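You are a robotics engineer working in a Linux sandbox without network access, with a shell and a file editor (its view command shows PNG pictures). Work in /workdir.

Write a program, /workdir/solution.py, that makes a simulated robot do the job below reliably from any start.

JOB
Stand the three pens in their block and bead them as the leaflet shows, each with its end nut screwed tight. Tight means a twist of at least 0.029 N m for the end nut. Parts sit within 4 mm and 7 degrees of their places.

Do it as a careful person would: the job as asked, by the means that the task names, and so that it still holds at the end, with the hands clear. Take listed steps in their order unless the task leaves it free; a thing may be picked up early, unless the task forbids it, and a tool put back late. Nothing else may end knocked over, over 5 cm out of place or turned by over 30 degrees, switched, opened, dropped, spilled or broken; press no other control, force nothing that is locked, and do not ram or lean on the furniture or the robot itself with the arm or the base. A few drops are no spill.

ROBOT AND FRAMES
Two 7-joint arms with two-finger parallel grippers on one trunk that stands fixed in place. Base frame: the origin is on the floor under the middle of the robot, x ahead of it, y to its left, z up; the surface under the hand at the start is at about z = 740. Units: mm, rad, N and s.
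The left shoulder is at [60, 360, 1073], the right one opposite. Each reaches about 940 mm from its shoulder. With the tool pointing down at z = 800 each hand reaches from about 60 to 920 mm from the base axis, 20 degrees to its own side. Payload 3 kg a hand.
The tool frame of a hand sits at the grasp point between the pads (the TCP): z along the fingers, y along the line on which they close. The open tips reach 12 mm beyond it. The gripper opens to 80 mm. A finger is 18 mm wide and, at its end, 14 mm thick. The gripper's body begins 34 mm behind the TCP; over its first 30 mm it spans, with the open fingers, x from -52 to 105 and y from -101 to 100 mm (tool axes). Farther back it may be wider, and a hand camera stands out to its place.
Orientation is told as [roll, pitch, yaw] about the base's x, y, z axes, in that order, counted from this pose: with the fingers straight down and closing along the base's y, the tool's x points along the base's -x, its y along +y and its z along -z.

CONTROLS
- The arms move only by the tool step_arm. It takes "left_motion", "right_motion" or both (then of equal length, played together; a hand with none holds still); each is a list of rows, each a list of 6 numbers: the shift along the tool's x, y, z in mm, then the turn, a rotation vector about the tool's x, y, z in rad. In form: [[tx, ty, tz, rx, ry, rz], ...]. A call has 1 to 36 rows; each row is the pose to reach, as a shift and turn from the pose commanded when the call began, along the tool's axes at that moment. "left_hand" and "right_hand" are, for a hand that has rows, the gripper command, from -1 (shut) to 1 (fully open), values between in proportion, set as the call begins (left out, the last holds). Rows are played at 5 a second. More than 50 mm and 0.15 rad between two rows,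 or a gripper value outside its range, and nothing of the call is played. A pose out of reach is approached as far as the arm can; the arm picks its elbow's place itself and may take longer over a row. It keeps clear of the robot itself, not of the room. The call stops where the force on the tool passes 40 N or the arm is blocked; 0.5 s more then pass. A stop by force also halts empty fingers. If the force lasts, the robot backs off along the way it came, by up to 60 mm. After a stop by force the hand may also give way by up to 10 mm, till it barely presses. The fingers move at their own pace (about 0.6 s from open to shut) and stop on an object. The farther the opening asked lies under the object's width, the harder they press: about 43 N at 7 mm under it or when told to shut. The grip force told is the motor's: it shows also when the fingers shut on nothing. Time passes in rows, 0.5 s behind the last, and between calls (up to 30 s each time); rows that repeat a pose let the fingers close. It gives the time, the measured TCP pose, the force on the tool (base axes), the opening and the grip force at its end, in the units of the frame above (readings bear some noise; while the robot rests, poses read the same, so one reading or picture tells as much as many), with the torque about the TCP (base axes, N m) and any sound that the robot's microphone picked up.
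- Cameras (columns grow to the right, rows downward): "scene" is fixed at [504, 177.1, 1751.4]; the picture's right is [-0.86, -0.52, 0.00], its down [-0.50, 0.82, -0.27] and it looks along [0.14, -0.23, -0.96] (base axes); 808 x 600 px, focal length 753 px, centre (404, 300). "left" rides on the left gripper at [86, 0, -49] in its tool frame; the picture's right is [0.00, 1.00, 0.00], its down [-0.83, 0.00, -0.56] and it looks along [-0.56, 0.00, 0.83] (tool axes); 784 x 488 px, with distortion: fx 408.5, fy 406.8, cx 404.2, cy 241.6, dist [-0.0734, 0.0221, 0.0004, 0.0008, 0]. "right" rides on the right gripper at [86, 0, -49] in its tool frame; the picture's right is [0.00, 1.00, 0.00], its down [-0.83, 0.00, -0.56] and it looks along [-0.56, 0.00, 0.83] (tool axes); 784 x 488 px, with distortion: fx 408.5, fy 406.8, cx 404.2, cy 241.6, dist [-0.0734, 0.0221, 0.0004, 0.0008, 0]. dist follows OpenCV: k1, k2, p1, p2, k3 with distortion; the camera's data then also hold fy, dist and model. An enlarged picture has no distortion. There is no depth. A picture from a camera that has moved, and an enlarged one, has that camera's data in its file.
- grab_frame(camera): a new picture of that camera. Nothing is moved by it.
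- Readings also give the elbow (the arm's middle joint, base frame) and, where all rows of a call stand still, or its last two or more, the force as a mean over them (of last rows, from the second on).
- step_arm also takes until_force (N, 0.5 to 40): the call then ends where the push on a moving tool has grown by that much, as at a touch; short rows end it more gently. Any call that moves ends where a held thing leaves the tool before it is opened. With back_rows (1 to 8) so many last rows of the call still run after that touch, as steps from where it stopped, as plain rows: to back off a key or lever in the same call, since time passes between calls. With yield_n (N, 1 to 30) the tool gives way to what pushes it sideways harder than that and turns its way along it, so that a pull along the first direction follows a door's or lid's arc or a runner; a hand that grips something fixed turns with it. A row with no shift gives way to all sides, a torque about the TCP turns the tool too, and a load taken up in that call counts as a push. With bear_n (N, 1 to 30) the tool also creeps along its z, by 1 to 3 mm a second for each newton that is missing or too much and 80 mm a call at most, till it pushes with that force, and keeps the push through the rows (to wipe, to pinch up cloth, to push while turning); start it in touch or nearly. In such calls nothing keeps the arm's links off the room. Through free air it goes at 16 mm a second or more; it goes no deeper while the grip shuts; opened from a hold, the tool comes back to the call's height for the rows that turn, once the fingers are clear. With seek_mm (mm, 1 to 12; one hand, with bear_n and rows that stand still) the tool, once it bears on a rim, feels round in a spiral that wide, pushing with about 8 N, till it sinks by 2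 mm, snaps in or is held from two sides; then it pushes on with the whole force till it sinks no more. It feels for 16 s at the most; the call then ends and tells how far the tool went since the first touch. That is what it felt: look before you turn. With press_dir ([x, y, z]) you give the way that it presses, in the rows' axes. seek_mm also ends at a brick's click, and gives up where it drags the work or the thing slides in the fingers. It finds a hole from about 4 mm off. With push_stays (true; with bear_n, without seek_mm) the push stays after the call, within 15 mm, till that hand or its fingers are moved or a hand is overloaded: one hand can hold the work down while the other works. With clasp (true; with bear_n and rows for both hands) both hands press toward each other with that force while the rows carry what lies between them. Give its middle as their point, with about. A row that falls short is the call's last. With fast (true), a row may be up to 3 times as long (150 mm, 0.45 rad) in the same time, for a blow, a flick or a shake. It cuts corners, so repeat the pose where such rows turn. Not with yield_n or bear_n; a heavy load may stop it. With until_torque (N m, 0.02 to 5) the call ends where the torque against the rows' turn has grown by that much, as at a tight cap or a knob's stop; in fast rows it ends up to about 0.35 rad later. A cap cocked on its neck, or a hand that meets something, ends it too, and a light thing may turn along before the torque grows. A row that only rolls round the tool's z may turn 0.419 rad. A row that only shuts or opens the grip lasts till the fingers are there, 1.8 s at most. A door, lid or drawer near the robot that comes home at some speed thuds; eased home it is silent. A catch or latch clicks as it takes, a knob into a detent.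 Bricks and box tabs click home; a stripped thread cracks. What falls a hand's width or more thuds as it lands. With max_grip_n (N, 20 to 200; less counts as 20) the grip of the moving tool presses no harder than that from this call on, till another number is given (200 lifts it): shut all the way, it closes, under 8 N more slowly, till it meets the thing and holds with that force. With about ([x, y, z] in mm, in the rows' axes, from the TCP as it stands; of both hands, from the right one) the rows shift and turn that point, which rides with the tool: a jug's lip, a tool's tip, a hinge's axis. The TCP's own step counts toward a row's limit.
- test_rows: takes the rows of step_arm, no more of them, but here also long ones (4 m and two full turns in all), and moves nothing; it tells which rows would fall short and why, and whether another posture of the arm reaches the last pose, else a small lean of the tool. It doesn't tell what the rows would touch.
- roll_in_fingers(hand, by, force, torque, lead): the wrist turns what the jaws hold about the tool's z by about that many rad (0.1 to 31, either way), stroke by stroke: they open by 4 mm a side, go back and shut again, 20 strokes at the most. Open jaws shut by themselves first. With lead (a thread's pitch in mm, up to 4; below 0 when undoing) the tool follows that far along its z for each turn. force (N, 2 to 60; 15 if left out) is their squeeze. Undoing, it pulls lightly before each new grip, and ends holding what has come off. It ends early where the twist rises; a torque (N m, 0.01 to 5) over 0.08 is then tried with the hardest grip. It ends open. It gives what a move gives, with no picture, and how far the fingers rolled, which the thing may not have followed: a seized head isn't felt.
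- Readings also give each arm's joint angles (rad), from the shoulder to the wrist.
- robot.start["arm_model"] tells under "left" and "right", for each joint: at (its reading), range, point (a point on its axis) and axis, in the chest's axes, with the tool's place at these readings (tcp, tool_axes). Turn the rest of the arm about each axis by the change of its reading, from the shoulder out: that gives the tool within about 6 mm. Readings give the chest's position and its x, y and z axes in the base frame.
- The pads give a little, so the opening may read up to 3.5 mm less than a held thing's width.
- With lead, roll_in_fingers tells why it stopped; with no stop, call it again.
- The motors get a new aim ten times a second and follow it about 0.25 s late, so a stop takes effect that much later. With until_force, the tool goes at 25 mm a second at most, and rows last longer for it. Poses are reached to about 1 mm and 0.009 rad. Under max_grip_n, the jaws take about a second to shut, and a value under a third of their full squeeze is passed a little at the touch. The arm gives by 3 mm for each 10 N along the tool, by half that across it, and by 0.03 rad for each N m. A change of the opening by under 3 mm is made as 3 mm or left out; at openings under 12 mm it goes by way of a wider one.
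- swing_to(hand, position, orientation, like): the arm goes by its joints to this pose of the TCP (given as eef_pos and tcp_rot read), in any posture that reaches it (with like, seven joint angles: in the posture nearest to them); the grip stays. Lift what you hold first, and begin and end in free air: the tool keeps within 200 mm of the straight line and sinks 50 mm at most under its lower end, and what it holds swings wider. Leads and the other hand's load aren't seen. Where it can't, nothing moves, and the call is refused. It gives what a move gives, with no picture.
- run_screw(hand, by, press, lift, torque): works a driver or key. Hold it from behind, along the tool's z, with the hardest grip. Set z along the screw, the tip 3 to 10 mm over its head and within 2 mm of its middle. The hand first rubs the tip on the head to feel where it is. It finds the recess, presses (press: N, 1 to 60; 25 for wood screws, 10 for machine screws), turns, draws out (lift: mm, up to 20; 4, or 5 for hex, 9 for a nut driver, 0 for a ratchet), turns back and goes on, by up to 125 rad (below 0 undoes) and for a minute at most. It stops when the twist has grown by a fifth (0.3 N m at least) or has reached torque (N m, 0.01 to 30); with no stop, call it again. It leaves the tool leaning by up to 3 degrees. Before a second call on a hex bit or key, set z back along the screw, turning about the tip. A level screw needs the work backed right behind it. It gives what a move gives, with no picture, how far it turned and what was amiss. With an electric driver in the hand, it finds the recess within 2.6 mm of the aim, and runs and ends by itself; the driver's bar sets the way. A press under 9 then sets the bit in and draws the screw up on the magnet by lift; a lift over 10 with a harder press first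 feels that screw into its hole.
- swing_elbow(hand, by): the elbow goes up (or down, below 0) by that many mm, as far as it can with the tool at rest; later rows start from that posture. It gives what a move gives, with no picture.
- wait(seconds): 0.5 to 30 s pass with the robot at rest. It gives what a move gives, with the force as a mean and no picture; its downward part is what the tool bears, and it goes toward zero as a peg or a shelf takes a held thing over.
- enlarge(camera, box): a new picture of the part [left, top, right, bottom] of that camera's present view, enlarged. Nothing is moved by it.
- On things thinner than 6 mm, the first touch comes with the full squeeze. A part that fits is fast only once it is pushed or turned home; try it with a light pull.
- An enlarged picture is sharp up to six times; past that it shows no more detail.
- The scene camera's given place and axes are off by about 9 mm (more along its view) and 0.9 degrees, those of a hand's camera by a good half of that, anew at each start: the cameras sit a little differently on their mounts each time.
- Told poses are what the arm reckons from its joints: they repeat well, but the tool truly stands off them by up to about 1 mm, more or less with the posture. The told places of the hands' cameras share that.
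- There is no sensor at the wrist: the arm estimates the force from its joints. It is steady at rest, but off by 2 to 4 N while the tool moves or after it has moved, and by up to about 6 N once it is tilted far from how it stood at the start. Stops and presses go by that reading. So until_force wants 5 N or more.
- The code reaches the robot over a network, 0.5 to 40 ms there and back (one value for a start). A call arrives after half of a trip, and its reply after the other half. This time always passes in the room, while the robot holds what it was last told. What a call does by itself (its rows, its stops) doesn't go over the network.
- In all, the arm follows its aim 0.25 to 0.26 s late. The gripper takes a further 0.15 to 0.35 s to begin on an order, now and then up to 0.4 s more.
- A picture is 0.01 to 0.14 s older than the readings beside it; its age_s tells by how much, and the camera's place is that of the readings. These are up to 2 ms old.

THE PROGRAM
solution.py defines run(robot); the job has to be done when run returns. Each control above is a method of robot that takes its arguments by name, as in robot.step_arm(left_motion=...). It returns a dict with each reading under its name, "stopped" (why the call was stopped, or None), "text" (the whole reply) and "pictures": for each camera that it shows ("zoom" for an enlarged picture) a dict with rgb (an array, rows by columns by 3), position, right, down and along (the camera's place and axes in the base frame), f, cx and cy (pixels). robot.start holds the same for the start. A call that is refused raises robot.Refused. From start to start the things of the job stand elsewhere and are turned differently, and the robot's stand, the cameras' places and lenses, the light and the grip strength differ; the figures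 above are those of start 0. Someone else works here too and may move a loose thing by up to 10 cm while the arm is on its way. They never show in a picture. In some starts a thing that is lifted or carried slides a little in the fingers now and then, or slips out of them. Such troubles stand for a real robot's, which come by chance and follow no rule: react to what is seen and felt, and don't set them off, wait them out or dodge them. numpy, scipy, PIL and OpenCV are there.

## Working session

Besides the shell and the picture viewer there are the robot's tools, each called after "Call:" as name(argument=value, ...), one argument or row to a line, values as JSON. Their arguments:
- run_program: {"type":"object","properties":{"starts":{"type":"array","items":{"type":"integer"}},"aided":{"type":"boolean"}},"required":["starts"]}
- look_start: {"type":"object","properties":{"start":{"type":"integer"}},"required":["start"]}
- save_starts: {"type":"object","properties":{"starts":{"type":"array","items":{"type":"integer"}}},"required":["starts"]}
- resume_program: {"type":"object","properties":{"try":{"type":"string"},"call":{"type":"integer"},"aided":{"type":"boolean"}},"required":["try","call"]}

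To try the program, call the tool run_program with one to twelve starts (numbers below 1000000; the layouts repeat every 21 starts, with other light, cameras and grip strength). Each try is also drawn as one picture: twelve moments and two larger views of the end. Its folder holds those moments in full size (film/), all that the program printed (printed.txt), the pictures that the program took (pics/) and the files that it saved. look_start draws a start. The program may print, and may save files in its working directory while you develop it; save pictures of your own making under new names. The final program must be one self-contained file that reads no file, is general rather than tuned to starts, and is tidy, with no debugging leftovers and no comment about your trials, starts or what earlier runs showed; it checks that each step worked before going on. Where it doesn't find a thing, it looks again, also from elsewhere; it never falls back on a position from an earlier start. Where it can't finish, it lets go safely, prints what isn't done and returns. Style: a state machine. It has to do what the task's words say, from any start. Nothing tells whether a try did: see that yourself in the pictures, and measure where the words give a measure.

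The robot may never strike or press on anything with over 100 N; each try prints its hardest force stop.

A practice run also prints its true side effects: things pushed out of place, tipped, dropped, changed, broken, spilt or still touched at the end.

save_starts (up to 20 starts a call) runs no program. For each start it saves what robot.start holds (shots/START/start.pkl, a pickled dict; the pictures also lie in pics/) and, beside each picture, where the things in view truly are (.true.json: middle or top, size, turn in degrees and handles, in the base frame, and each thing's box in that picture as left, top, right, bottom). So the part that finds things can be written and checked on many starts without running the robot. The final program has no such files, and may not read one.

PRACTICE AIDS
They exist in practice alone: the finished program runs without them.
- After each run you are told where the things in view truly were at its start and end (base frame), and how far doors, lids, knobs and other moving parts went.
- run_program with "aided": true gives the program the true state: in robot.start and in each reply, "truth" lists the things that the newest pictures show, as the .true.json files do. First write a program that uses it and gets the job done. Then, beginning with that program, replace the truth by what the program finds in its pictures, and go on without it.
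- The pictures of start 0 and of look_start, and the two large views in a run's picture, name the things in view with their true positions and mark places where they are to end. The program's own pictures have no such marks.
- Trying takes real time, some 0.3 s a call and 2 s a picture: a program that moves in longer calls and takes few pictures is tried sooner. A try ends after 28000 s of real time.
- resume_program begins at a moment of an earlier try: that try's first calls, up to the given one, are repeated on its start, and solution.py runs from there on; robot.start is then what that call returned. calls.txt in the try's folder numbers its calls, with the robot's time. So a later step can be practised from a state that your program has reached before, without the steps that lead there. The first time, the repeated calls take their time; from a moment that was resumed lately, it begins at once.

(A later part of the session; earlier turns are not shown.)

Call:
run_program(
  starts=[100,101,102,103,104,105,106,107,108,109,110,111],
  aided=true,
)

```text
start 100: the program ran to its end; ended at 1235 s after 877 calls; force stops 0; side effects: none; picture: runs/048_start100/film.png
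truly, at the start (base frame, mm): pen block middle [655.0, 93.0, 763.0], turned 83.0 degrees; pink pen middle [839.0, 296.0, 759.0], turned -117.0 degrees; white round bead middle [698.0, -264.0, 758.0], turned 58.0 degrees; red diamond bead middle [731.0, 12.0, 750.0], turned -133.0 degrees; yellow round bead middle [795.0, 29.0, 750.0], turned 72.0 degrees; teal pen middle [816.0, 250.0, 759.0], turned -117.0 degrees; blue barrel bead middle [812.0, -328.0, 750.0], turned 35.0 degrees; white diamond bead middle [691.0, -72.0, 750.0], turned 26.0 degrees; green round bead middle [642.0, -104.0, 750.0], turned -50.0 degrees; black pen middle [861.0, 341.0, 759.0], turned -117.0 degrees; orange round bead middle [871.0, -279.0, 750.0], turned -44.0 degrees; purple barrel bead middle [743.0, 71.0, 750.0], turned -170.0 degrees; pink diamond bead middle [601.0, -223.0, 750.0], turned -168.0 degrees; end nut middle [730.0, -219.0, 756.0], turned -90.0 degrees; end nut middle [730.0, -171.0, 756.0], turned -90.0 degrees; end nut middle [780.0, -267.0, 756.0], turned -90.0 degrees
truly, at the end (base frame, mm): pen block middle [635.0, 49.0, 763.0], turned 83.0 degrees; pink pen middle [626.0, -21.0, 822.0], turned -108.0 degrees; white round bead middle [626.0, -21.0, 840.0], turned 72.0 degrees; red diamond bead middle [627.0, -22.0, 860.0], turned -6.0 degrees; yellow round bead middle [627.0, -22.0, 880.0], turned 124.0 degrees; teal pen middle [636.0, 49.0, 822.0], turned -86.0 degrees; blue barrel bead middle [636.0, 48.0, 840.0], turned 105.0 degrees; white diamond bead middle [636.0, 48.0, 860.0], turned -85.0 degrees; green round bead middle [636.0, 48.0, 880.0], turned -55.0 degrees; black pen middle [645.0, 118.0, 822.0], turned -107.0 degrees; orange round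 bead middle [645.0, 117.0, 840.0], turned -46.0 degrees; purple barrel bead middle [646.0, 116.0, 860.0], turned -30.0 degrees; pink diamond bead middle [646.0, 116.0, 880.0], turned -145.0 degrees; end nut middle [647.0, 116.0, 898.0], turned -63.0 degrees; end nut middle [626.0, -22.0, 898.0], turned -113.0 degrees; end nut middle [636.0, 48.0, 898.0], turned -51.0 degrees
The pink pen stands.
The teal pen stands.
The black pen stands.
The white round bead is on the pink pen.
The blue barrel bead is on the teal pen.
The orange round bead is on the black pen.
The red diamond bead is on the pink pen.
The white diamond bead is on the teal pen.
The purple barrel bead is on the black pen.
The yellow round bead is on the pink pen.
The green round bead is on the teal pen.
The pink diamond bead is on the black pen.
The steel nut is on the pink pen.
The steel nut is on the teal pen.
The steel nut is on the black pen.
The nut on the pink pen is tight.
The nut on the teal pen is tight.
The nut on the black pen is tight.
The three pens are beaded and their nuts are tight.

start 101: the program ran to its end; ended at 1489 s after 1046 calls; force stops 0; side effects: none; picture: runs/048_start101/film.png
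truly, at the start (base frame, mm): pen block middle [740.0, 110.0, 763.0], turned -90.0 degrees; pink pen middle [855.0, 386.0, 759.0], turned -97.0 degrees; white round bead middle [604.0, -207.0, 750.0], turned -80.0 degrees; red diamond bead middle [653.0, 6.0, 750.0], turned 27.0 degrees; yellow round bead middle [576.0, 21.0, 750.0], turned 150.0 degrees; teal pen middle [849.0, 336.0, 759.0], turned -97.0 degrees; blue barrel bead middle [851.0, -242.0, 750.0], turned -22.0 degrees; white diamond bead middle [806.0, 116.0, 750.0], turned 118.0 degrees; green round bead middle [636.0, 143.0, 750.0], turned 157.0 degrees; black pen middle [861.0, 436.0, 759.0], turned -97.0 degrees; orange round bead middle [721.0, -248.0, 758.0], turned -19.0 degrees; purple barrel bead middle [676.0, 260.0, 750.0], turned 58.0 degrees; pink diamond bead middle [678.0, -215.0, 758.0], turned 88.0 degrees; end nut middle [725.0, -190.0, 756.0], turned -84.0 degrees; end nut middle [720.0, -142.0, 756.0], turned -84.0 degrees; end nut middle [795.0, -223.0, 754.0], turned 140.0 degrees
truly, at the end (base frame, mm): pen block middle [661.0, 50.0, 763.0], turned -82.0 degrees; pink pen middle [652.0, 119.0, 822.0], turned -73.0 degrees; white round bead middle [652.0, 119.0, 840.0], turned -54.0 degrees; red diamond bead middle [653.0, 119.0, 860.0], turned 109.0 degrees; yellow round bead middle [653.0, 119.0, 880.0], turned -173.0 degrees; teal pen middle [659.0, 49.0, 822.0], turned -73.0 degrees; blue barrel bead middle [658.0, 48.0, 840.0], turned -31.0 degrees; white diamond bead middle [658.0, 48.0, 860.0], turned 78.0 degrees; green round bead middle [657.0, 48.0, 880.0], turned 131.0 degrees; black pen middle [671.0, -20.0, 822.0], turned -93.0 degrees; orange round bead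 middle [672.0, -21.0, 840.0], turned -6.0 degrees; purple barrel bead middle [672.0, -21.0, 860.0], turned 81.0 degrees; pink diamond bead middle [672.0, -21.0, 880.0], turned 36.0 degrees; end nut middle [672.0, -21.0, 898.0], turned -78.0 degrees; end nut middle [653.0, 119.0, 898.0], turned -117.0 degrees; end nut middle [657.0, 48.0, 898.0], turned 58.0 degrees
Setback in fetch: the steel nut is not where it was
The black pen stands.
The teal pen stands.
The pink pen stands.
The white round bead is on the pink pen.
The blue barrel bead is on the teal pen.
The orange round bead is on the black pen.
The red diamond bead is on the pink pen.
The white diamond bead is on the teal pen.
The purple barrel bead is on the black pen.
The yellow round bead is on the pink pen.
The green round bead is on the teal pen.
The pink diamond bead is on the black pen.
The steel nut is on the pink pen.
The steel nut is on the teal pen.
The steel nut is on the black pen.
The nut on the black pen is tight.
The nut on the teal pen is tight.
The nut on the pink pen is tight.
The three pens are beaded and their nuts are tight.

start 102: the program ran to its end; ended at 1511 s after 1057 calls; force stops 0; side effects: none; picture: runs/048_start102/film.png
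truly, at the start (base frame, mm): pen block middle [727.0, 195.0, 763.0], turned -86.0 degrees; pink pen middle [751.0, 451.0, 759.0], turned -82.0 degrees; white round bead middle [663.0, -157.0, 758.0], turned 34.0 degrees; red diamond bead middle [835.0, 25.0, 750.0], turned 168.0 degrees; yellow round bead middle [606.0, 128.0, 750.0], turned 106.0 degrees; teal pen middle [758.0, 400.0, 759.0], turned -82.0 degrees; blue barrel bead middle [785.0, -266.0, 750.0], turned 146.0 degrees; white diamond bead middle [769.0, 49.0, 750.0], turned 11.0 degrees; green round bead middle [857.0, 120.0, 750.0], turned -79.0 degrees; black pen middle [744.0, 501.0, 759.0], turned -82.0 degrees; orange round bead middle [845.0, -129.0, 750.0], turned -80.0 degrees; purple barrel bead middle [816.0, 101.0, 750.0], turned 78.0 degrees; pink diamond bead middle [614.0, -107.0, 750.0], turned -78.0 degrees; end nut middle [730.0, -119.0, 756.0], turned -90.0 degrees; end nut middle [730.0, -71.0, 756.0], turned -90.0 degrees; end nut middle [797.0, -165.0, 754.0], turned -28.0 degrees
truly, at the end (base frame, mm): pen block middle [625.0, 52.0, 763.0], turned -98.0 degrees; pink pen middle [635.0, 120.0, 822.0], turned -108.0 degrees; white round bead middle [635.0, 119.0, 840.0], turned 107.0 degrees; red diamond bead middle [635.0, 119.0, 860.0], turned 57.0 degrees; yellow round bead middle [636.0, 118.0, 880.0], turned 130.0 degrees; teal pen middle [625.0, 50.0, 822.0], turned -109.0 degrees; blue barrel bead middle [625.0, 49.0, 840.0], turned 177.0 degrees; white diamond bead middle [625.0, 49.0, 860.0], turned 145.0 degrees; green round bead middle [625.0, 48.0, 880.0], turned -95.0 degrees; black pen middle [616.0, -19.0, 822.0], turned -109.0 degrees; orange round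 bead middle [616.0, -20.0, 840.0], turned -86.0 degrees; purple barrel bead middle [616.0, -21.0, 860.0], turned 2.0 degrees; pink diamond bead middle [615.0, -21.0, 880.0], turned -111.0 degrees; end nut middle [615.0, -21.0, 898.0], turned -52.0 degrees; end nut middle [636.0, 118.0, 898.0], turned -98.0 degrees; end nut middle [624.0, 48.0, 898.0], turned -124.0 degrees
The black pen stands.
The teal pen stands.
Setback in insert: the pink pen does not go into its hole
The pink pen stands.
The white round bead is on the pink pen.
The blue barrel bead is on the teal pen.
The orange round bead is on the black pen.
The red diamond bead is on the pink pen.
The white diamond bead is on the teal pen.
The purple barrel bead is on the black pen.
The yellow round bead is on the pink pen.
The green round bead is on the teal pen.
The pink diamond bead is on the black pen.
The steel nut is on the pink pen.
The steel nut is on the teal pen.
The steel nut is on the black pen.
The nut on the black pen is tight.
The nut on the teal pen is tight.
The nut on the pink pen is tight.
The three pens are beaded and their nuts are tight.

start 103: the program ran to its end; ended at 1413 s after 989 calls; force stops 0; side effects: none; picture: runs/048_start103/film.png
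truly, at the start (base frame, mm): pen block middle [719.0, 156.0, 763.0], turned -163.0 degrees; pink pen middle [759.0, 332.0, 759.0], turned -99.0 degrees; white round bead middle [604.0, -259.0, 750.0], turned 109.0 degrees; red diamond bead middle [784.0, 57.0, 750.0], turned -130.0 degrees; yellow round bead middle [784.0, -148.0, 758.0], turned 3.0 degrees; teal pen middle [751.0, 281.0, 759.0], turned -99.0 degrees; blue barrel bead middle [839.0, -322.0, 750.0], turned 147.0 degrees; white diamond bead middle [641.0, 20.0, 750.0], turned 61.0 degrees; green round bead middle [714.0, -6.0, 750.0], turned 78.0 degrees; black pen middle [767.0, 381.0, 759.0], turned -99.0 degrees; orange round bead middle [878.0, -153.0, 750.0], turned 134.0 degrees; purple barrel bead middle [765.0, -55.0, 750.0], turned 6.0 degrees; pink diamond bead middle [582.0, -195.0, 750.0], turned 148.0 degrees; end nut middle [730.0, -219.0, 756.0], turned -90.0 degrees; end nut middle [730.0, -171.0, 756.0], turned -90.0 degrees; end nut middle [780.0, -267.0, 756.0], turned -90.0 degrees
truly, at the end (base frame, mm): pen block middle [624.0, 26.0, 763.0], turned -82.0 degrees; pink pen middle [615.0, 95.0, 822.0], turned -71.0 degrees; red diamond bead middle [615.0, 95.0, 860.0], turned -119.0 degrees; yellow round bead middle [615.0, 95.0, 880.0], turned -26.0 degrees; teal pen middle [625.0, 25.0, 822.0], turned -74.0 degrees; blue barrel bead middle [626.0, 25.0, 840.0], turned -177.0 degrees; white diamond bead middle [627.0, 24.0, 860.0], turned -73.0 degrees; green round bead middle [627.0, 24.0, 880.0], turned 22.0 degrees; black pen middle [633.0, -44.0, 822.0], turned -96.0 degrees; orange round bead middle [633.0, -45.0, 840.0], turned -21.0 degrees; purple barrel bead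 middle [634.0, -45.0, 860.0], turned -120.0 degrees; pink diamond bead middle [634.0, -45.0, 880.0], turned 145.0 degrees; end nut middle [628.0, 24.0, 898.0], turned -65.0 degrees; end nut middle [634.0, -45.0, 898.0], turned -55.0 degrees; pen rest middle [732.0, 335.0, 749.0], turned -9.0 degrees; handle ring middle [740.0, -730.0, 790.0], turned -70.0 degrees
The black pen stands.
The teal pen stands.
The pink pen stands.
The white round bead is on the pink pen.
The blue barrel bead is on the teal pen.
The orange round bead is on the black pen.
The red diamond bead is on the pink pen.
The white diamond bead is on the teal pen.
The purple barrel bead is on the black pen.
The yellow round bead is on the pink pen.
Setback in fetch: the green round bead is not where it was
The green round bead is on the teal pen.
The pink diamond bead is on the black pen.
The steel nut is on the pink pen.
The steel nut is on the teal pen.
The steel nut is on the black pen.
The nut on the black pen is tight.
The nut on the teal pen is tight.
The nut on the pink pen is tight.
The three pens are beaded and their nuts are tight.

start 104: the program ran to its end; ended at 1401 s after 1002 calls; force stops 0; side effects: none; picture: runs/048_start104/film.png
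truly, at the start (base frame, mm): pen block middle [675.0, 125.0, 763.0], turned 142.0 degrees; pink pen middle [831.0, 312.0, 759.0], turned -89.0 degrees; white round bead middle [586.0, -286.0, 750.0], turned -22.0 degrees; red diamond bead middle [646.0, -49.0, 750.0], turned 126.0 degrees; yellow round bead middle [803.0, -134.0, 758.0], turned 69.0 degrees; teal pen middle [833.0, 261.0, 759.0], turned -89.0 degrees; blue barrel bead middle [869.0, -236.0, 750.0], turned 163.0 degrees; white diamond bead middle [711.0, -98.0, 758.0], turned -142.0 degrees; green round bead middle [814.0, -36.0, 750.0], turned -118.0 degrees; black pen middle [830.0, 362.0, 759.0], turned -89.0 degrees; orange round bead middle [687.0, -361.0, 750.0], turned -3.0 degrees; purple barrel bead middle [808.0, 77.0, 750.0], turned -59.0 degrees; pink diamond bead middle [641.0, -232.0, 750.0], turned -115.0 degrees; end nut middle [730.0, -219.0, 756.0], turned -90.0 degrees; end nut middle [730.0, -171.0, 756.0], turned -90.0 degrees; end nut middle [780.0, -267.0, 756.0], turned -90.0 degrees
truly, at the end (base frame, mm): pen block middle [648.0, 50.0, 763.0], turned 99.0 degrees; pink pen middle [659.0, -19.0, 822.0], turned -94.0 degrees; white round bead middle [658.0, -19.0, 840.0], turned 1.0 degrees; red diamond bead middle [658.0, -19.0, 860.0], turned 124.0 degrees; yellow round bead middle [658.0, -19.0, 880.0], turned 95.0 degrees; teal pen middle [648.0, 49.0, 822.0], turned -68.0 degrees; blue barrel bead middle [648.0, 48.0, 840.0], turned -140.0 degrees; white diamond bead middle [648.0, 48.0, 860.0], turned 156.0 degrees; green round bead middle [649.0, 48.0, 880.0], turned 173.0 degrees; black pen middle [638.0, 119.0, 822.0], turned -95.0 degrees; orange round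 bead middle [638.0, 120.0, 840.0], turned 36.0 degrees; purple barrel bead middle [639.0, 119.0, 860.0], turned -26.0 degrees; pink diamond bead middle [639.0, 119.0, 880.0], turned 147.0 degrees; end nut middle [648.0, 49.0, 898.0], turned -70.0 degrees; end nut middle [659.0, -19.0, 898.0], turned -105.0 degrees; end nut middle [640.0, 119.0, 898.0], turned -49.0 degrees
The pink pen stands.
The teal pen stands.
The black pen stands.
The white round bead is on the pink pen.
The blue barrel bead is on the teal pen.
The orange round bead is on the black pen.
The red diamond bead is on the pink pen.
The white diamond bead is on the teal pen.
The purple barrel bead is on the black pen.
The yellow round bead is on the pink pen.
Setback in fetch: the green round bead is not where it was
The green round bead is on the teal pen.
The pink diamond bead is on the black pen.
The steel nut is on the pink pen.
The steel nut is on the teal pen.
The steel nut is on the black pen.
The nut on the pink pen is tight.
The nut on the teal pen is tight.
The nut on the black pen is tight.
The three pens are beaded and their nuts are tight.

start 105: the program ran to its end; ended at 1598 s after 1227 calls; force stops 0; side effects: none; picture: runs/048_start105/film.png
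truly, at the start (base frame, mm): pen block middle [709.0, 71.0, 763.0], turned 20.0 degrees; pink pen middle [728.0, 247.0, 759.0], turned -84.0 degrees; white round bead middle [741.0, -403.0, 750.0], turned 113.0 degrees; red diamond bead middle [597.0, -187.0, 750.0], turned -127.0 degrees; yellow round bead middle [657.0, -129.0, 750.0], turned 132.0 degrees; teal pen middle [734.0, 196.0, 759.0], turned -84.0 degrees; blue barrel bead middle [642.0, -338.0, 750.0], turned -41.0 degrees; white diamond bead middle [592.0, -61.0, 750.0], turned 68.0 degrees; green round bead middle [720.0, -40.0, 750.0], turned 43.0 degrees; black pen middle [723.0, 296.0, 759.0], turned -84.0 degrees; orange round bead middle [913.0, -250.0, 750.0], turned -35.0 degrees; purple barrel bead middle [770.0, -60.0, 750.0], turned -160.0 degrees; pink diamond bead middle [625.0, -282.0, 750.0], turned 180.0 degrees; end nut middle [787.0, -275.0, 756.0], turned -95.0 degrees; end nut middle [791.0, -227.0, 756.0], turned -95.0 degrees; end nut middle [834.0, -341.0, 754.0], turned 91.0 degrees
truly, at the end (base frame, mm): pen block middle [662.0, 38.0, 763.0], turned 99.0 degrees; pink pen middle [673.0, -32.0, 822.0], turned -116.0 degrees; white round bead middle [673.0, -32.0, 840.0], turned 150.0 degrees; red diamond bead middle [674.0, -31.0, 860.0], turned -114.0 degrees; yellow round bead middle [674.0, -31.0, 880.0], turned 70.0 degrees; teal pen middle [663.0, 37.0, 822.0], turned -47.0 degrees; blue barrel bead middle [664.0, 38.0, 840.0], turned 9.0 degrees; white diamond bead middle [664.0, 38.0, 860.0], turned 84.0 degrees; green round bead middle [720.0, -40.0, 750.0], turned 43.0 degrees; black pen middle [653.0, 108.0, 822.0], turned -89.0 degrees; orange round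 bead middle [653.0, 108.0, 840.0], turned -100.0 degrees; purple barrel bead middle [654.0, 108.0, 860.0], turned 28.0 degrees; pink diamond bead middle [625.0, -282.0, 750.0], turned 180.0 degrees; end nut middle [787.0, -275.0, 756.0], turned -95.0 degrees; end nut middle [791.0, -227.0, 756.0], turned -95.0 degrees; end nut middle [688.0, -379.0, 748.0], turned -152.0 degrees
Setback in insert: the left arm did not get to [700. 440. 870.]: stopped in row 2 (left hand): the held thing left the tool; the commanded pose is now the measured one
The pink pen stands.
Setback in insert: the left arm did not get to [700. 440. 806.]: stopped in row 12 (left hand): the held thing left the tool; the commanded pose is now the measured one
Setback in insert: the left arm was stopped in its swing: stopped (left hand): the held thing left the tool; the commanded pose is now the measured one
The teal pen stands.
The black pen stands.
Setback in thread: the white round bead does not go onto the rod
The white round bead is on the pink pen.
The blue barrel bead is on the teal pen.
The orange round bead is on the black pen.
The red diamond bead is on the pink pen.
Setback in fetch: the white diamond bead is not where it was
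The white diamond bead is on the teal pen.
The purple barrel bead is on the black pen.
The yellow round bead is on the pink pen.
Setback in choose: there is no way to take hold of the next thing
Setback in choose: there is no way to take hold of the next thing
Setback in choose: there is no way to take hold of the next thing
Setback in choose: there is no way to take hold of the next thing
Setback in choose: there is no way to take hold of the next thing
Setback in choose: there is no way to take hold of the next thing
Setback in choose: there is no way to take hold of the next thing
Setback in choose: there is no way to take hold of the next thing
Not done: the pink pen lacks its steel nut; the teal pen lacks its green round bead, steel nut; the black pen lacks its pink diamond bead, steel nut

start 106: the program ran to its end; ended at 1425 s after 1017 calls; force stops 0; side effects: none; picture: runs/048_start106/film.png
truly, at the start (base frame, mm): pen block middle [734.0, 130.0, 763.0], turned -179.0 degrees; pink pen middle [665.0, 296.0, 759.0], turned -89.0 degrees; white round bead middle [620.0, -401.0, 750.0], turned 119.0 degrees; red diamond bead middle [711.0, -132.0, 758.0], turned -160.0 degrees; yellow round bead middle [785.0, -16.0, 750.0], turned 64.0 degrees; teal pen middle [666.0, 245.0, 759.0], turned -89.0 degrees; blue barrel bead middle [606.0, -266.0, 758.0], turned -72.0 degrees; white diamond bead middle [651.0, 46.0, 750.0], turned 147.0 degrees; green round bead middle [806.0, -68.0, 750.0], turned 139.0 degrees; black pen middle [663.0, 346.0, 759.0], turned -89.0 degrees; orange round bead middle [837.0, -380.0, 750.0], turned -174.0 degrees; purple barrel bead middle [828.0, -136.0, 750.0], turned 33.0 degrees; pink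 diamond bead middle [605.0, -220.0, 758.0], turned -103.0 degrees; end nut middle [654.0, -231.0, 756.0], turned -103.0 degrees; end nut middle [693.0, -197.0, 755.0], turned -130.0 degrees; end nut middle [692.0, -290.0, 756.0], turned -103.0 degrees
truly, at the end (base frame, mm): pen block middle [647.0, 27.0, 763.0], turned -89.0 degrees; pink pen middle [647.0, 97.0, 822.0], turned -103.0 degrees; white round bead middle [647.0, 97.0, 840.0], turned 156.0 degrees; red diamond bead middle [648.0, 97.0, 860.0], turned 98.0 degrees; yellow round bead middle [649.0, 98.0, 880.0], turned 2.0 degrees; teal pen middle [649.0, 27.0, 822.0], turned -77.0 degrees; blue barrel bead middle [650.0, 27.0, 840.0], turned -7.0 degrees; white diamond bead middle [650.0, 27.0, 860.0], turned 28.0 degrees; green round bead middle [651.0, 27.0, 880.0], turned 99.0 degrees; black pen middle [649.0, -45.0, 822.0], turned -103.0 degrees; orange round bead middle [650.0, -45.0, 840.0], turned -143.0 degrees; purple barrel bead middle [650.0, -45.0, 860.0], turned 31.0 degrees; pink diamond bead middle [650.0, -46.0, 880.0], turned -92.0 degrees; end nut middle [651.0, 27.0, 898.0], turned -73.0 degrees; end nut middle [650.0, 98.0, 898.0], turned -99.0 degrees; end nut middle [650.0, -46.0, 898.0], turned -71.0 degrees
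Setback in fetch: the steel nut is not where it was
The black pen stands.
The teal pen stands.
The pink pen stands.
The white round bead is on the pink pen.
The blue barrel bead is on the teal pen.
The orange round bead is on the black pen.
The red diamond bead is on the pink pen.
The white diamond bead is on the teal pen.
The purple barrel bead is on the black pen.
The yellow round bead is on the pink pen.
The green round bead is on the teal pen.
The pink diamond bead is on the black pen.
The steel nut is on the pink pen.
The steel nut is on the teal pen.
The steel nut is on the black pen.
The nut on the black pen is tight.
The nut on the teal pen is tight.
The nut on the pink pen is tight.
The three pens are beaded and their nuts are tight.

start 107: the program ran to its end; ended at 1581 s after 1183 calls; force stops 1, the hardest at 40 N; side effects: none; picture: runs/048_start107/film.png
truly, at the start (base frame, mm): pen block middle [740.0, 60.0, 763.0], turned -90.0 degrees; pink pen middle [715.0, 352.0, 759.0], turned -85.0 degrees; white round bead middle [616.0, -182.0, 750.0], turned -64.0 degrees; red diamond bead middle [640.0, -121.0, 750.0], turned -36.0 degrees; yellow round bead middle [842.0, -3.0, 750.0], turned -24.0 degrees; teal pen middle [720.0, 301.0, 759.0], turned -85.0 degrees; blue barrel bead middle [788.0, -376.0, 750.0], turned -138.0 degrees; white diamond bead middle [827.0, -74.0, 750.0], turned 94.0 degrees; green round bead middle [660.0, -35.0, 750.0], turned 77.0 degrees; black pen middle [712.0, 402.0, 759.0], turned -85.0 degrees; orange round bead middle [832.0, -399.0, 750.0], turned 154.0 degrees; purple barrel bead middle [601.0, -21.0, 750.0], turned -171.0 degrees; pink diamond bead middle [706.0, -240.0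, 758.0], turned -88.0 degrees; end nut middle [756.0, -238.0, 756.0], turned -88.0 degrees; end nut middle [754.0, -190.0, 756.0], turned -88.0 degrees; end nut middle [800.0, -269.0, 754.0], turned -89.0 degrees
truly, at the end (base frame, mm): pen block middle [666.0, -75.0, 763.0], turned -78.0 degrees; pink pen middle [653.0, -5.0, 822.0], turned -90.0 degrees; white round bead middle [653.0, -4.0, 840.0], turned -31.0 degrees; red diamond bead middle [631.0, -131.0, 750.0], turned -145.0 degrees; yellow round bead middle [645.0, -299.0, 750.0], turned -24.0 degrees; teal pen middle [666.0, -75.0, 822.0], turned 158.0 degrees; blue barrel bead middle [666.0, -75.0, 840.0], turned -36.0 degrees; white diamond bead middle [624.0, 100.0, 750.0], turned 94.0 degrees; green round bead middle [624.0, -240.0, 750.0], turned 77.0 degrees; black pen middle [680.0, -144.0, 822.0], turned -90.0 degrees; orange round bead middle [680.0, -144.0, 840.0], turned 173.0 degrees; purple barrel bead middle [583.0, 139.0, 750.0], turned -171.0 degrees; pink diamond bead middle [725.0, -298.0, 758.0], turned -76.0 degrees; end nut middle [773.0, -286.0, 756.0], turned -76.0 degrees; end nut middle [761.0, -239.0, 756.0], turned -76.0 degrees; end nut middle [728.0, -381.0, 748.0], turned -89.0 degrees
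The black pen stands.
Setback in insert: the block is not where it was
The pink pen stands.
Setback in fetch: the right arm did not get to [ 631. -131.  786.]: stopped in row 2 (right hand): the force on the tool passed its limit at 40 N (the readings are from after the stop); the commanded pose is now the measured one
Setback in fetch: the left arm did not get to [ 630. -131.  786.]: it fell short
The teal pen stands.
The white round bead is on the pink pen.
The blue barrel bead is on the teal pen.
The orange round bead is on the black pen.
Setback in choose: there is no way to take hold of the next thing
Setback in choose: there is no way to take hold of the next thing
Setback in choose: there is no way to take hold of the next thing
Setback in choose: there is no way to take hold of the next thing
Setback in choose: there is no way to take hold of the next thing
Setback in choose: there is no way to take hold of the next thing
Setback in choose: there is no way to take hold of the next thing
Setback in choose: there is no way to take hold of the next thing
Setback in choose: there is no way to take hold of the next thing
Setback in choose: there is no way to take hold of the next thing
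Not done: the pink pen lacks its red diamond bead, yellow round bead, steel nut; the teal pen lacks its white diamond bead, green round bead, steel nut; the black pen lacks its purple barrel bead, pink diamond bead, steel nut

start 108: the program ran to its end; ended at 1301 s after 913 calls; force stops 0; side effects: none; picture: runs/048_start108/film.png
truly, at the start (base frame, mm): pen block middle [747.0, 192.0, 763.0], turned 1.0 degrees; pink pen middle [848.0, 367.0, 759.0], turned -105.0 degrees; white round bead middle [600.0, -299.0, 750.0], turned 164.0 degrees; red diamond bead middle [849.0, 97.0, 750.0], turned 42.0 degrees; yellow round bead middle [789.0, 119.0, 750.0], turned -93.0 degrees; teal pen middle [835.0, 317.0, 759.0], turned -105.0 degrees; blue barrel bead middle [747.0, -288.0, 750.0], turned -35.0 degrees; white diamond bead middle [719.0, 82.0, 750.0], turned 144.0 degrees; green round bead middle [663.0, 34.0, 750.0], turned 23.0 degrees; black pen middle [861.0, 415.0, 759.0], turned -105.0 degrees; orange round bead middle [811.0, -273.0, 750.0], turned -52.0 degrees; purple barrel bead middle [835.0, 263.0, 750.0], turned 16.0 degrees; pink diamond bead middle [689.0, -148.0, 758.0], turned -85.0 degrees; end nut middle [739.0, -144.0, 756.0], turned -85.0 degrees; end nut middle [735.0, -96.0, 756.0], turned -85.0 degrees; end nut middle [763.0, -248.0, 746.0], turned -82.0 degrees
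truly, at the end (base frame, mm): pen block middle [612.0, -10.0, 763.0], turned -82.0 degrees; pink pen middle [602.0, 58.0, 822.0], turned -94.0 degrees; white round bead middle [603.0, 58.0, 840.0], turned -159.0 degrees; red diamond bead middle [603.0, 58.0, 860.0], turned 13.0 degrees; yellow round bead middle [603.0, 58.0, 880.0], turned -105.0 degrees; teal pen middle [613.0, -11.0, 822.0], turned -71.0 degrees; blue barrel bead middle [613.0, -11.0, 840.0], turned -3.0 degrees; white diamond bead middle [614.0, -12.0, 860.0], turned 171.0 degrees; green round bead middle [615.0, -12.0, 880.0], turned 156.0 degrees; black pen middle [621.0, -81.0, 822.0], turned -94.0 degrees; orange round bead middle [622.0, -81.0, 840.0], turned -27.0 degrees; purple barrel bead middle [622.0, -82.0, 860.0], turned 37.0 degrees; pink diamond bead middle [622.0, -82.0, 880.0], turned 165.0 degrees; end nut middle [622.0, -82.0, 898.0], turned -70.0 degrees; end nut middle [603.0, 58.0, 898.0], turned -74.0 degrees; end nut middle [615.0, -12.0, 898.0], turned -110.0 degrees
The black pen stands.
The teal pen stands.
The pink pen stands.
The white round bead is on the pink pen.
The blue barrel bead is on the teal pen.
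The orange round bead is on the black pen.
The red diamond bead is on the pink pen.
The white diamond bead is on the teal pen.
The purple barrel bead is on the black pen.
The yellow round bead is on the pink pen.
The green round bead is on the teal pen.
The pink diamond bead is on the black pen.
The steel nut is on the pink pen.
The steel nut is on the teal pen.
The steel nut is on the black pen.
The nut on the black pen is tight.
The nut on the teal pen is tight.
The nut on the pink pen is tight.
The three pens are beaded and their nuts are tight.

start 109: the program ran to its end; ended at 1476 s after 1032 calls; force stops 0; side effects: none; picture: runs/048_start109/film.png
truly, at the start (base frame, mm): pen block middle [643.0, 369.0, 763.0], turned -82.0 degrees; pink pen middle [823.0, 385.0, 759.0], turned -83.0 degrees; white round bead middle [638.0, -197.0, 750.0], turned -100.0 degrees; red diamond bead middle [650.0, 112.0, 750.0], turned -90.0 degrees; yellow round bead middle [887.0, 111.0, 750.0], turned 42.0 degrees; teal pen middle [830.0, 334.0, 759.0], turned -83.0 degrees; blue barrel bead middle [738.0, -227.0, 758.0], turned -177.0 degrees; white diamond bead middle [842.0, 30.0, 750.0], turned 64.0 degrees; green round bead middle [709.0, 137.0, 750.0], turned -116.0 degrees; black pen middle [817.0, 434.0, 759.0], turned -83.0 degrees; orange round bead middle [762.0, -283.0, 750.0], turned 116.0 degrees; purple barrel bead middle [716.0, 88.0, 750.0], turned -100.0 degrees; pink diamond bead middle [730.0, -169.0, 758.0], turned -90.0 degrees; end nut middle [780.0, -169.0, 756.0], turned -90.0 degrees; end nut middle [786.0, -104.0, 754.0], turned -109.0 degrees; end nut middle [834.0, -203.0, 754.0], turned -77.0 degrees
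truly, at the end (base frame, mm): pen block middle [649.0, -45.0, 763.0], turned -90.0 degrees; pink pen middle [649.0, 23.0, 822.0], turned -103.0 degrees; white round bead middle [649.0, 23.0, 840.0], turned -157.0 degrees; red diamond bead middle [649.0, 22.0, 860.0], turned -56.0 degrees; yellow round bead middle [649.0, 22.0, 880.0], turned -82.0 degrees; teal pen middle [650.0, -46.0, 822.0], turned -100.0 degrees; blue barrel bead middle [650.0, -46.0, 840.0], turned -119.0 degrees; white diamond bead middle [650.0, -46.0, 860.0], turned 136.0 degrees; green round bead middle [650.0, -46.0, 880.0], turned -61.0 degrees; black pen middle [651.0, -116.0, 822.0], turned -102.0 degrees; orange round bead middle [652.0, -116.0, 840.0], turned 98.0 degrees; purple barrel bead middle [652.0, -116.0, 860.0], turned -13.0 degrees; pink diamond bead middle [653.0, -116.0, 880.0], turned 173.0 degrees; end nut middle [650.0, -46.0, 898.0], turned -73.0 degrees; end nut middle [649.0, 21.0, 898.0], turned 112.0 degrees; end nut middle [653.0, -116.0, 898.0], turned -76.0 degrees
Setback in fetch: the steel nut is not where it was
The black pen stands.
The teal pen stands.
The pink pen stands.
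The white round bead is on the pink pen.
The blue barrel bead is on the teal pen.
The orange round bead is on the black pen.
The red diamond bead is on the pink pen.
The white diamond bead is on the teal pen.
The purple barrel bead is on the black pen.
The yellow round bead is on the pink pen.
The green round bead is on the teal pen.
The pink diamond bead is on the black pen.
The steel nut is on the pink pen.
The steel nut is on the teal pen.
The steel nut is on the black pen.
The nut on the black pen is tight.
The nut on the teal pen is tight.
The nut on the pink pen is tight.
The three pens are beaded and their nuts are tight.

start 110: the program ran to its end; ended at 1840 s after 1304 calls; force stops 0; side effects: none; picture: runs/048_start110/film.png
truly, at the start (base frame, mm): pen block middle [723.0, -42.0, 763.0], turned 176.0 degrees; pink pen middle [692.0, 288.0, 759.0], turned -101.0 degrees; white round bead middle [589.0, -339.0, 750.0], turned 76.0 degrees; red diamond bead middle [843.0, 64.0, 750.0], turned 0.0 degrees; yellow round bead middle [597.0, 89.0, 750.0], turned 91.0 degrees; teal pen middle [682.0, 238.0, 759.0], turned -101.0 degrees; blue barrel bead middle [753.0, -395.0, 750.0], turned 32.0 degrees; white diamond bead middle [799.0, 100.0, 750.0], turned -137.0 degrees; green round bead middle [727.0, 157.0, 750.0], turned 131.0 degrees; black pen middle [701.0, 337.0, 759.0], turned -101.0 degrees; orange round bead middle [846.0, -366.0, 750.0], turned 128.0 degrees; purple barrel bead middle [650.0, -113.0, 750.0], turned 30.0 degrees; pink diamond bead middle [588.0, -137.0, 750.0], turned -72.0 degrees; end nut middle [730.0, -269.0, 756.0], turned -90.0 degrees; end nut middle [753.0, -209.0, 754.0], turned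 -3.0 degrees; end nut middle [780.0, -317.0, 756.0], turned -90.0 degrees
truly, at the end (base frame, mm): pen block middle [636.0, 49.0, 763.0], turned 100.0 degrees; pink pen middle [649.0, -21.0, 822.0], turned -94.0 degrees; white round bead middle [650.0, -22.0, 840.0], turned 104.0 degrees; red diamond bead middle [650.0, -22.0, 860.0], turned 54.0 degrees; yellow round bead middle [650.0, -23.0, 880.0], turned 160.0 degrees; teal pen middle [637.0, 48.0, 822.0], turned -96.0 degrees; blue barrel bead middle [637.0, 48.0, 840.0], turned 6.0 degrees; white diamond bead middle [637.0, 48.0, 860.0], turned -152.0 degrees; green round bead middle [637.0, 48.0, 880.0], turned -136.0 degrees; black pen middle [625.0, 117.0, 822.0], turned -93.0 degrees; orange round bead middle [625.0, 116.0, 840.0], turned 162.0 degrees; purple barrel bead middle [625.0, 116.0, 860.0], turned 10.0 degrees; pink diamond bead middle [626.0, 116.0, 880.0], turned -62.0 degrees; end nut middle [637.0, 48.0, 898.0], turned -66.0 degrees; end nut middle [625.0, 116.0, 898.0], turned -46.0 degrees; pen rest middle [665.0, 295.0, 749.0], turned -11.0 degrees
The pink pen stands.
The teal pen stands.
The black pen stands.
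Setback in fetch: the white round bead is not where it was
The white round bead is on the pink pen.
Setback in thread: the right arm did not get to [ 704. -164.  798.]: stopped in row 11 (right hand): the held thing left the tool; the commanded pose is now the measured one
Setback in set_down: the right arm did not get to [ 605. -200.  935.]: stopped in row 7 (right hand): the held thing left the tool; the commanded pose is now the measured one
Setback in lift: the blue barrel bead does not sit well in the fingers
The blue barrel bead is on the teal pen.
The orange round bead is on the black pen.
The red diamond bead is on the pink pen.
The white diamond bead is on the teal pen.
Setback in fetch: the purple barrel bead is not where it was
The purple barrel bead is on the black pen.
The yellow round bead is on the pink pen.
The green round bead is on the teal pen.
The pink diamond bead is on the black pen.
The steel nut is on the pink pen.
The steel nut is on the teal pen.
The steel nut is on the black pen.
The nut on the pink pen is tight.
The nut on the teal pen is tight.
The nut on the black pen is tight.
The three pens are beaded and their nuts are tight.

start 111: the program ran to its end; ended at 1510 s after 1071 calls; force stops 0; side effects: none; picture: runs/048_start111/film.png
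truly, at the start (base frame, mm): pen block middle [772.0, 139.0, 763.0], turned -169.0 degrees; pink pen middle [664.0, 311.0, 759.0], turned -84.0 degrees; white round bead middle [680.0, -267.0, 758.0], turned -90.0 degrees; red diamond bead middle [610.0, 129.0, 750.0], turned 34.0 degrees; yellow round bead middle [650.0, -59.0, 750.0], turned 149.0 degrees; teal pen middle [669.0, 260.0, 759.0], turned -84.0 degrees; blue barrel bead middle [680.0, -398.0, 750.0], turned 47.0 degrees; white diamond bead middle [853.0, 24.0, 750.0], turned 46.0 degrees; green round bead middle [765.0, 43.0, 750.0], turned 157.0 degrees; black pen middle [658.0, 361.0, 759.0], turned -84.0 degrees; orange round bead middle [897.0, -266.0, 750.0], turned 19.0 degrees; purple barrel bead middle [735.0, -102.0, 758.0], turned 178.0 degrees; pink diamond bead middle [593.0, -213.0, 750.0], turned 69.0 degrees; end nut middle [730.0, -219.0, 756.0], turned -90.0 degrees; end nut middle [730.0, -171.0, 756.0], turned -90.0 degrees; end nut middle [780.0, -267.0, 756.0], turned -90.0 degrees
truly, at the end (base frame, mm): pen block middle [647.0, 24.0, 763.0], turned -82.0 degrees; pink pen middle [638.0, 93.0, 822.0], turned -72.0 degrees; white round bead middle [639.0, 93.0, 840.0], turned -50.0 degrees; red diamond bead middle [639.0, 93.0, 860.0], turned -9.0 degrees; yellow round bead middle [639.0, 93.0, 880.0], turned 179.0 degrees; teal pen middle [648.0, 24.0, 822.0], turned -73.0 degrees; blue barrel bead middle [649.0, 23.0, 840.0], turned 85.0 degrees; white diamond bead middle [649.0, 23.0, 860.0], turned 55.0 degrees; green round bead middle [650.0, 23.0, 880.0], turned 81.0 degrees; black pen middle [657.0, -46.0, 822.0], turned -95.0 degrees; orange round bead middle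 [657.0, -46.0, 840.0], turned 1.0 degrees; purple barrel bead middle [657.0, -46.0, 860.0], turned 98.0 degrees; pink diamond bead middle [657.0, -46.0, 880.0], turned 80.0 degrees; end nut middle [639.0, 93.0, 898.0], turned -94.0 degrees; end nut middle [657.0, -46.0, 898.0], turned -76.0 degrees; end nut middle [650.0, 23.0, 898.0], turned -50.0 degrees
The black pen stands.
The teal pen stands.
The pink pen stands.
The white round bead is on the pink pen.
The blue barrel bead is on the teal pen.
The orange round bead is on the black pen.
The red diamond bead is on the pink pen.
The white diamond bead is on the teal pen.
The purple barrel bead is on the black pen.
The yellow round bead is on the pink pen.
The green round bead is on the teal pen.
The pink diamond bead is on the black pen.
The steel nut is on the pink pen.
The steel nut is on the teal pen.
Setback in thread: the right arm did not get to [ 730. -171.  935.]: stopped in row 6 (right hand): the held thing left the tool; the commanded pose is now the measured one
Setback in thread: the right arm did not get to [ 730. -171.  935.]: stopped in row 6 (right hand): the held thing left the tool; the commanded pose is now the measured one
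The steel nut is on the black pen.
The nut on the black pen is tight.
The nut on the teal pen is tight.
The nut on the pink pen is tight.
The three pens are beaded and their nuts are tight.
```

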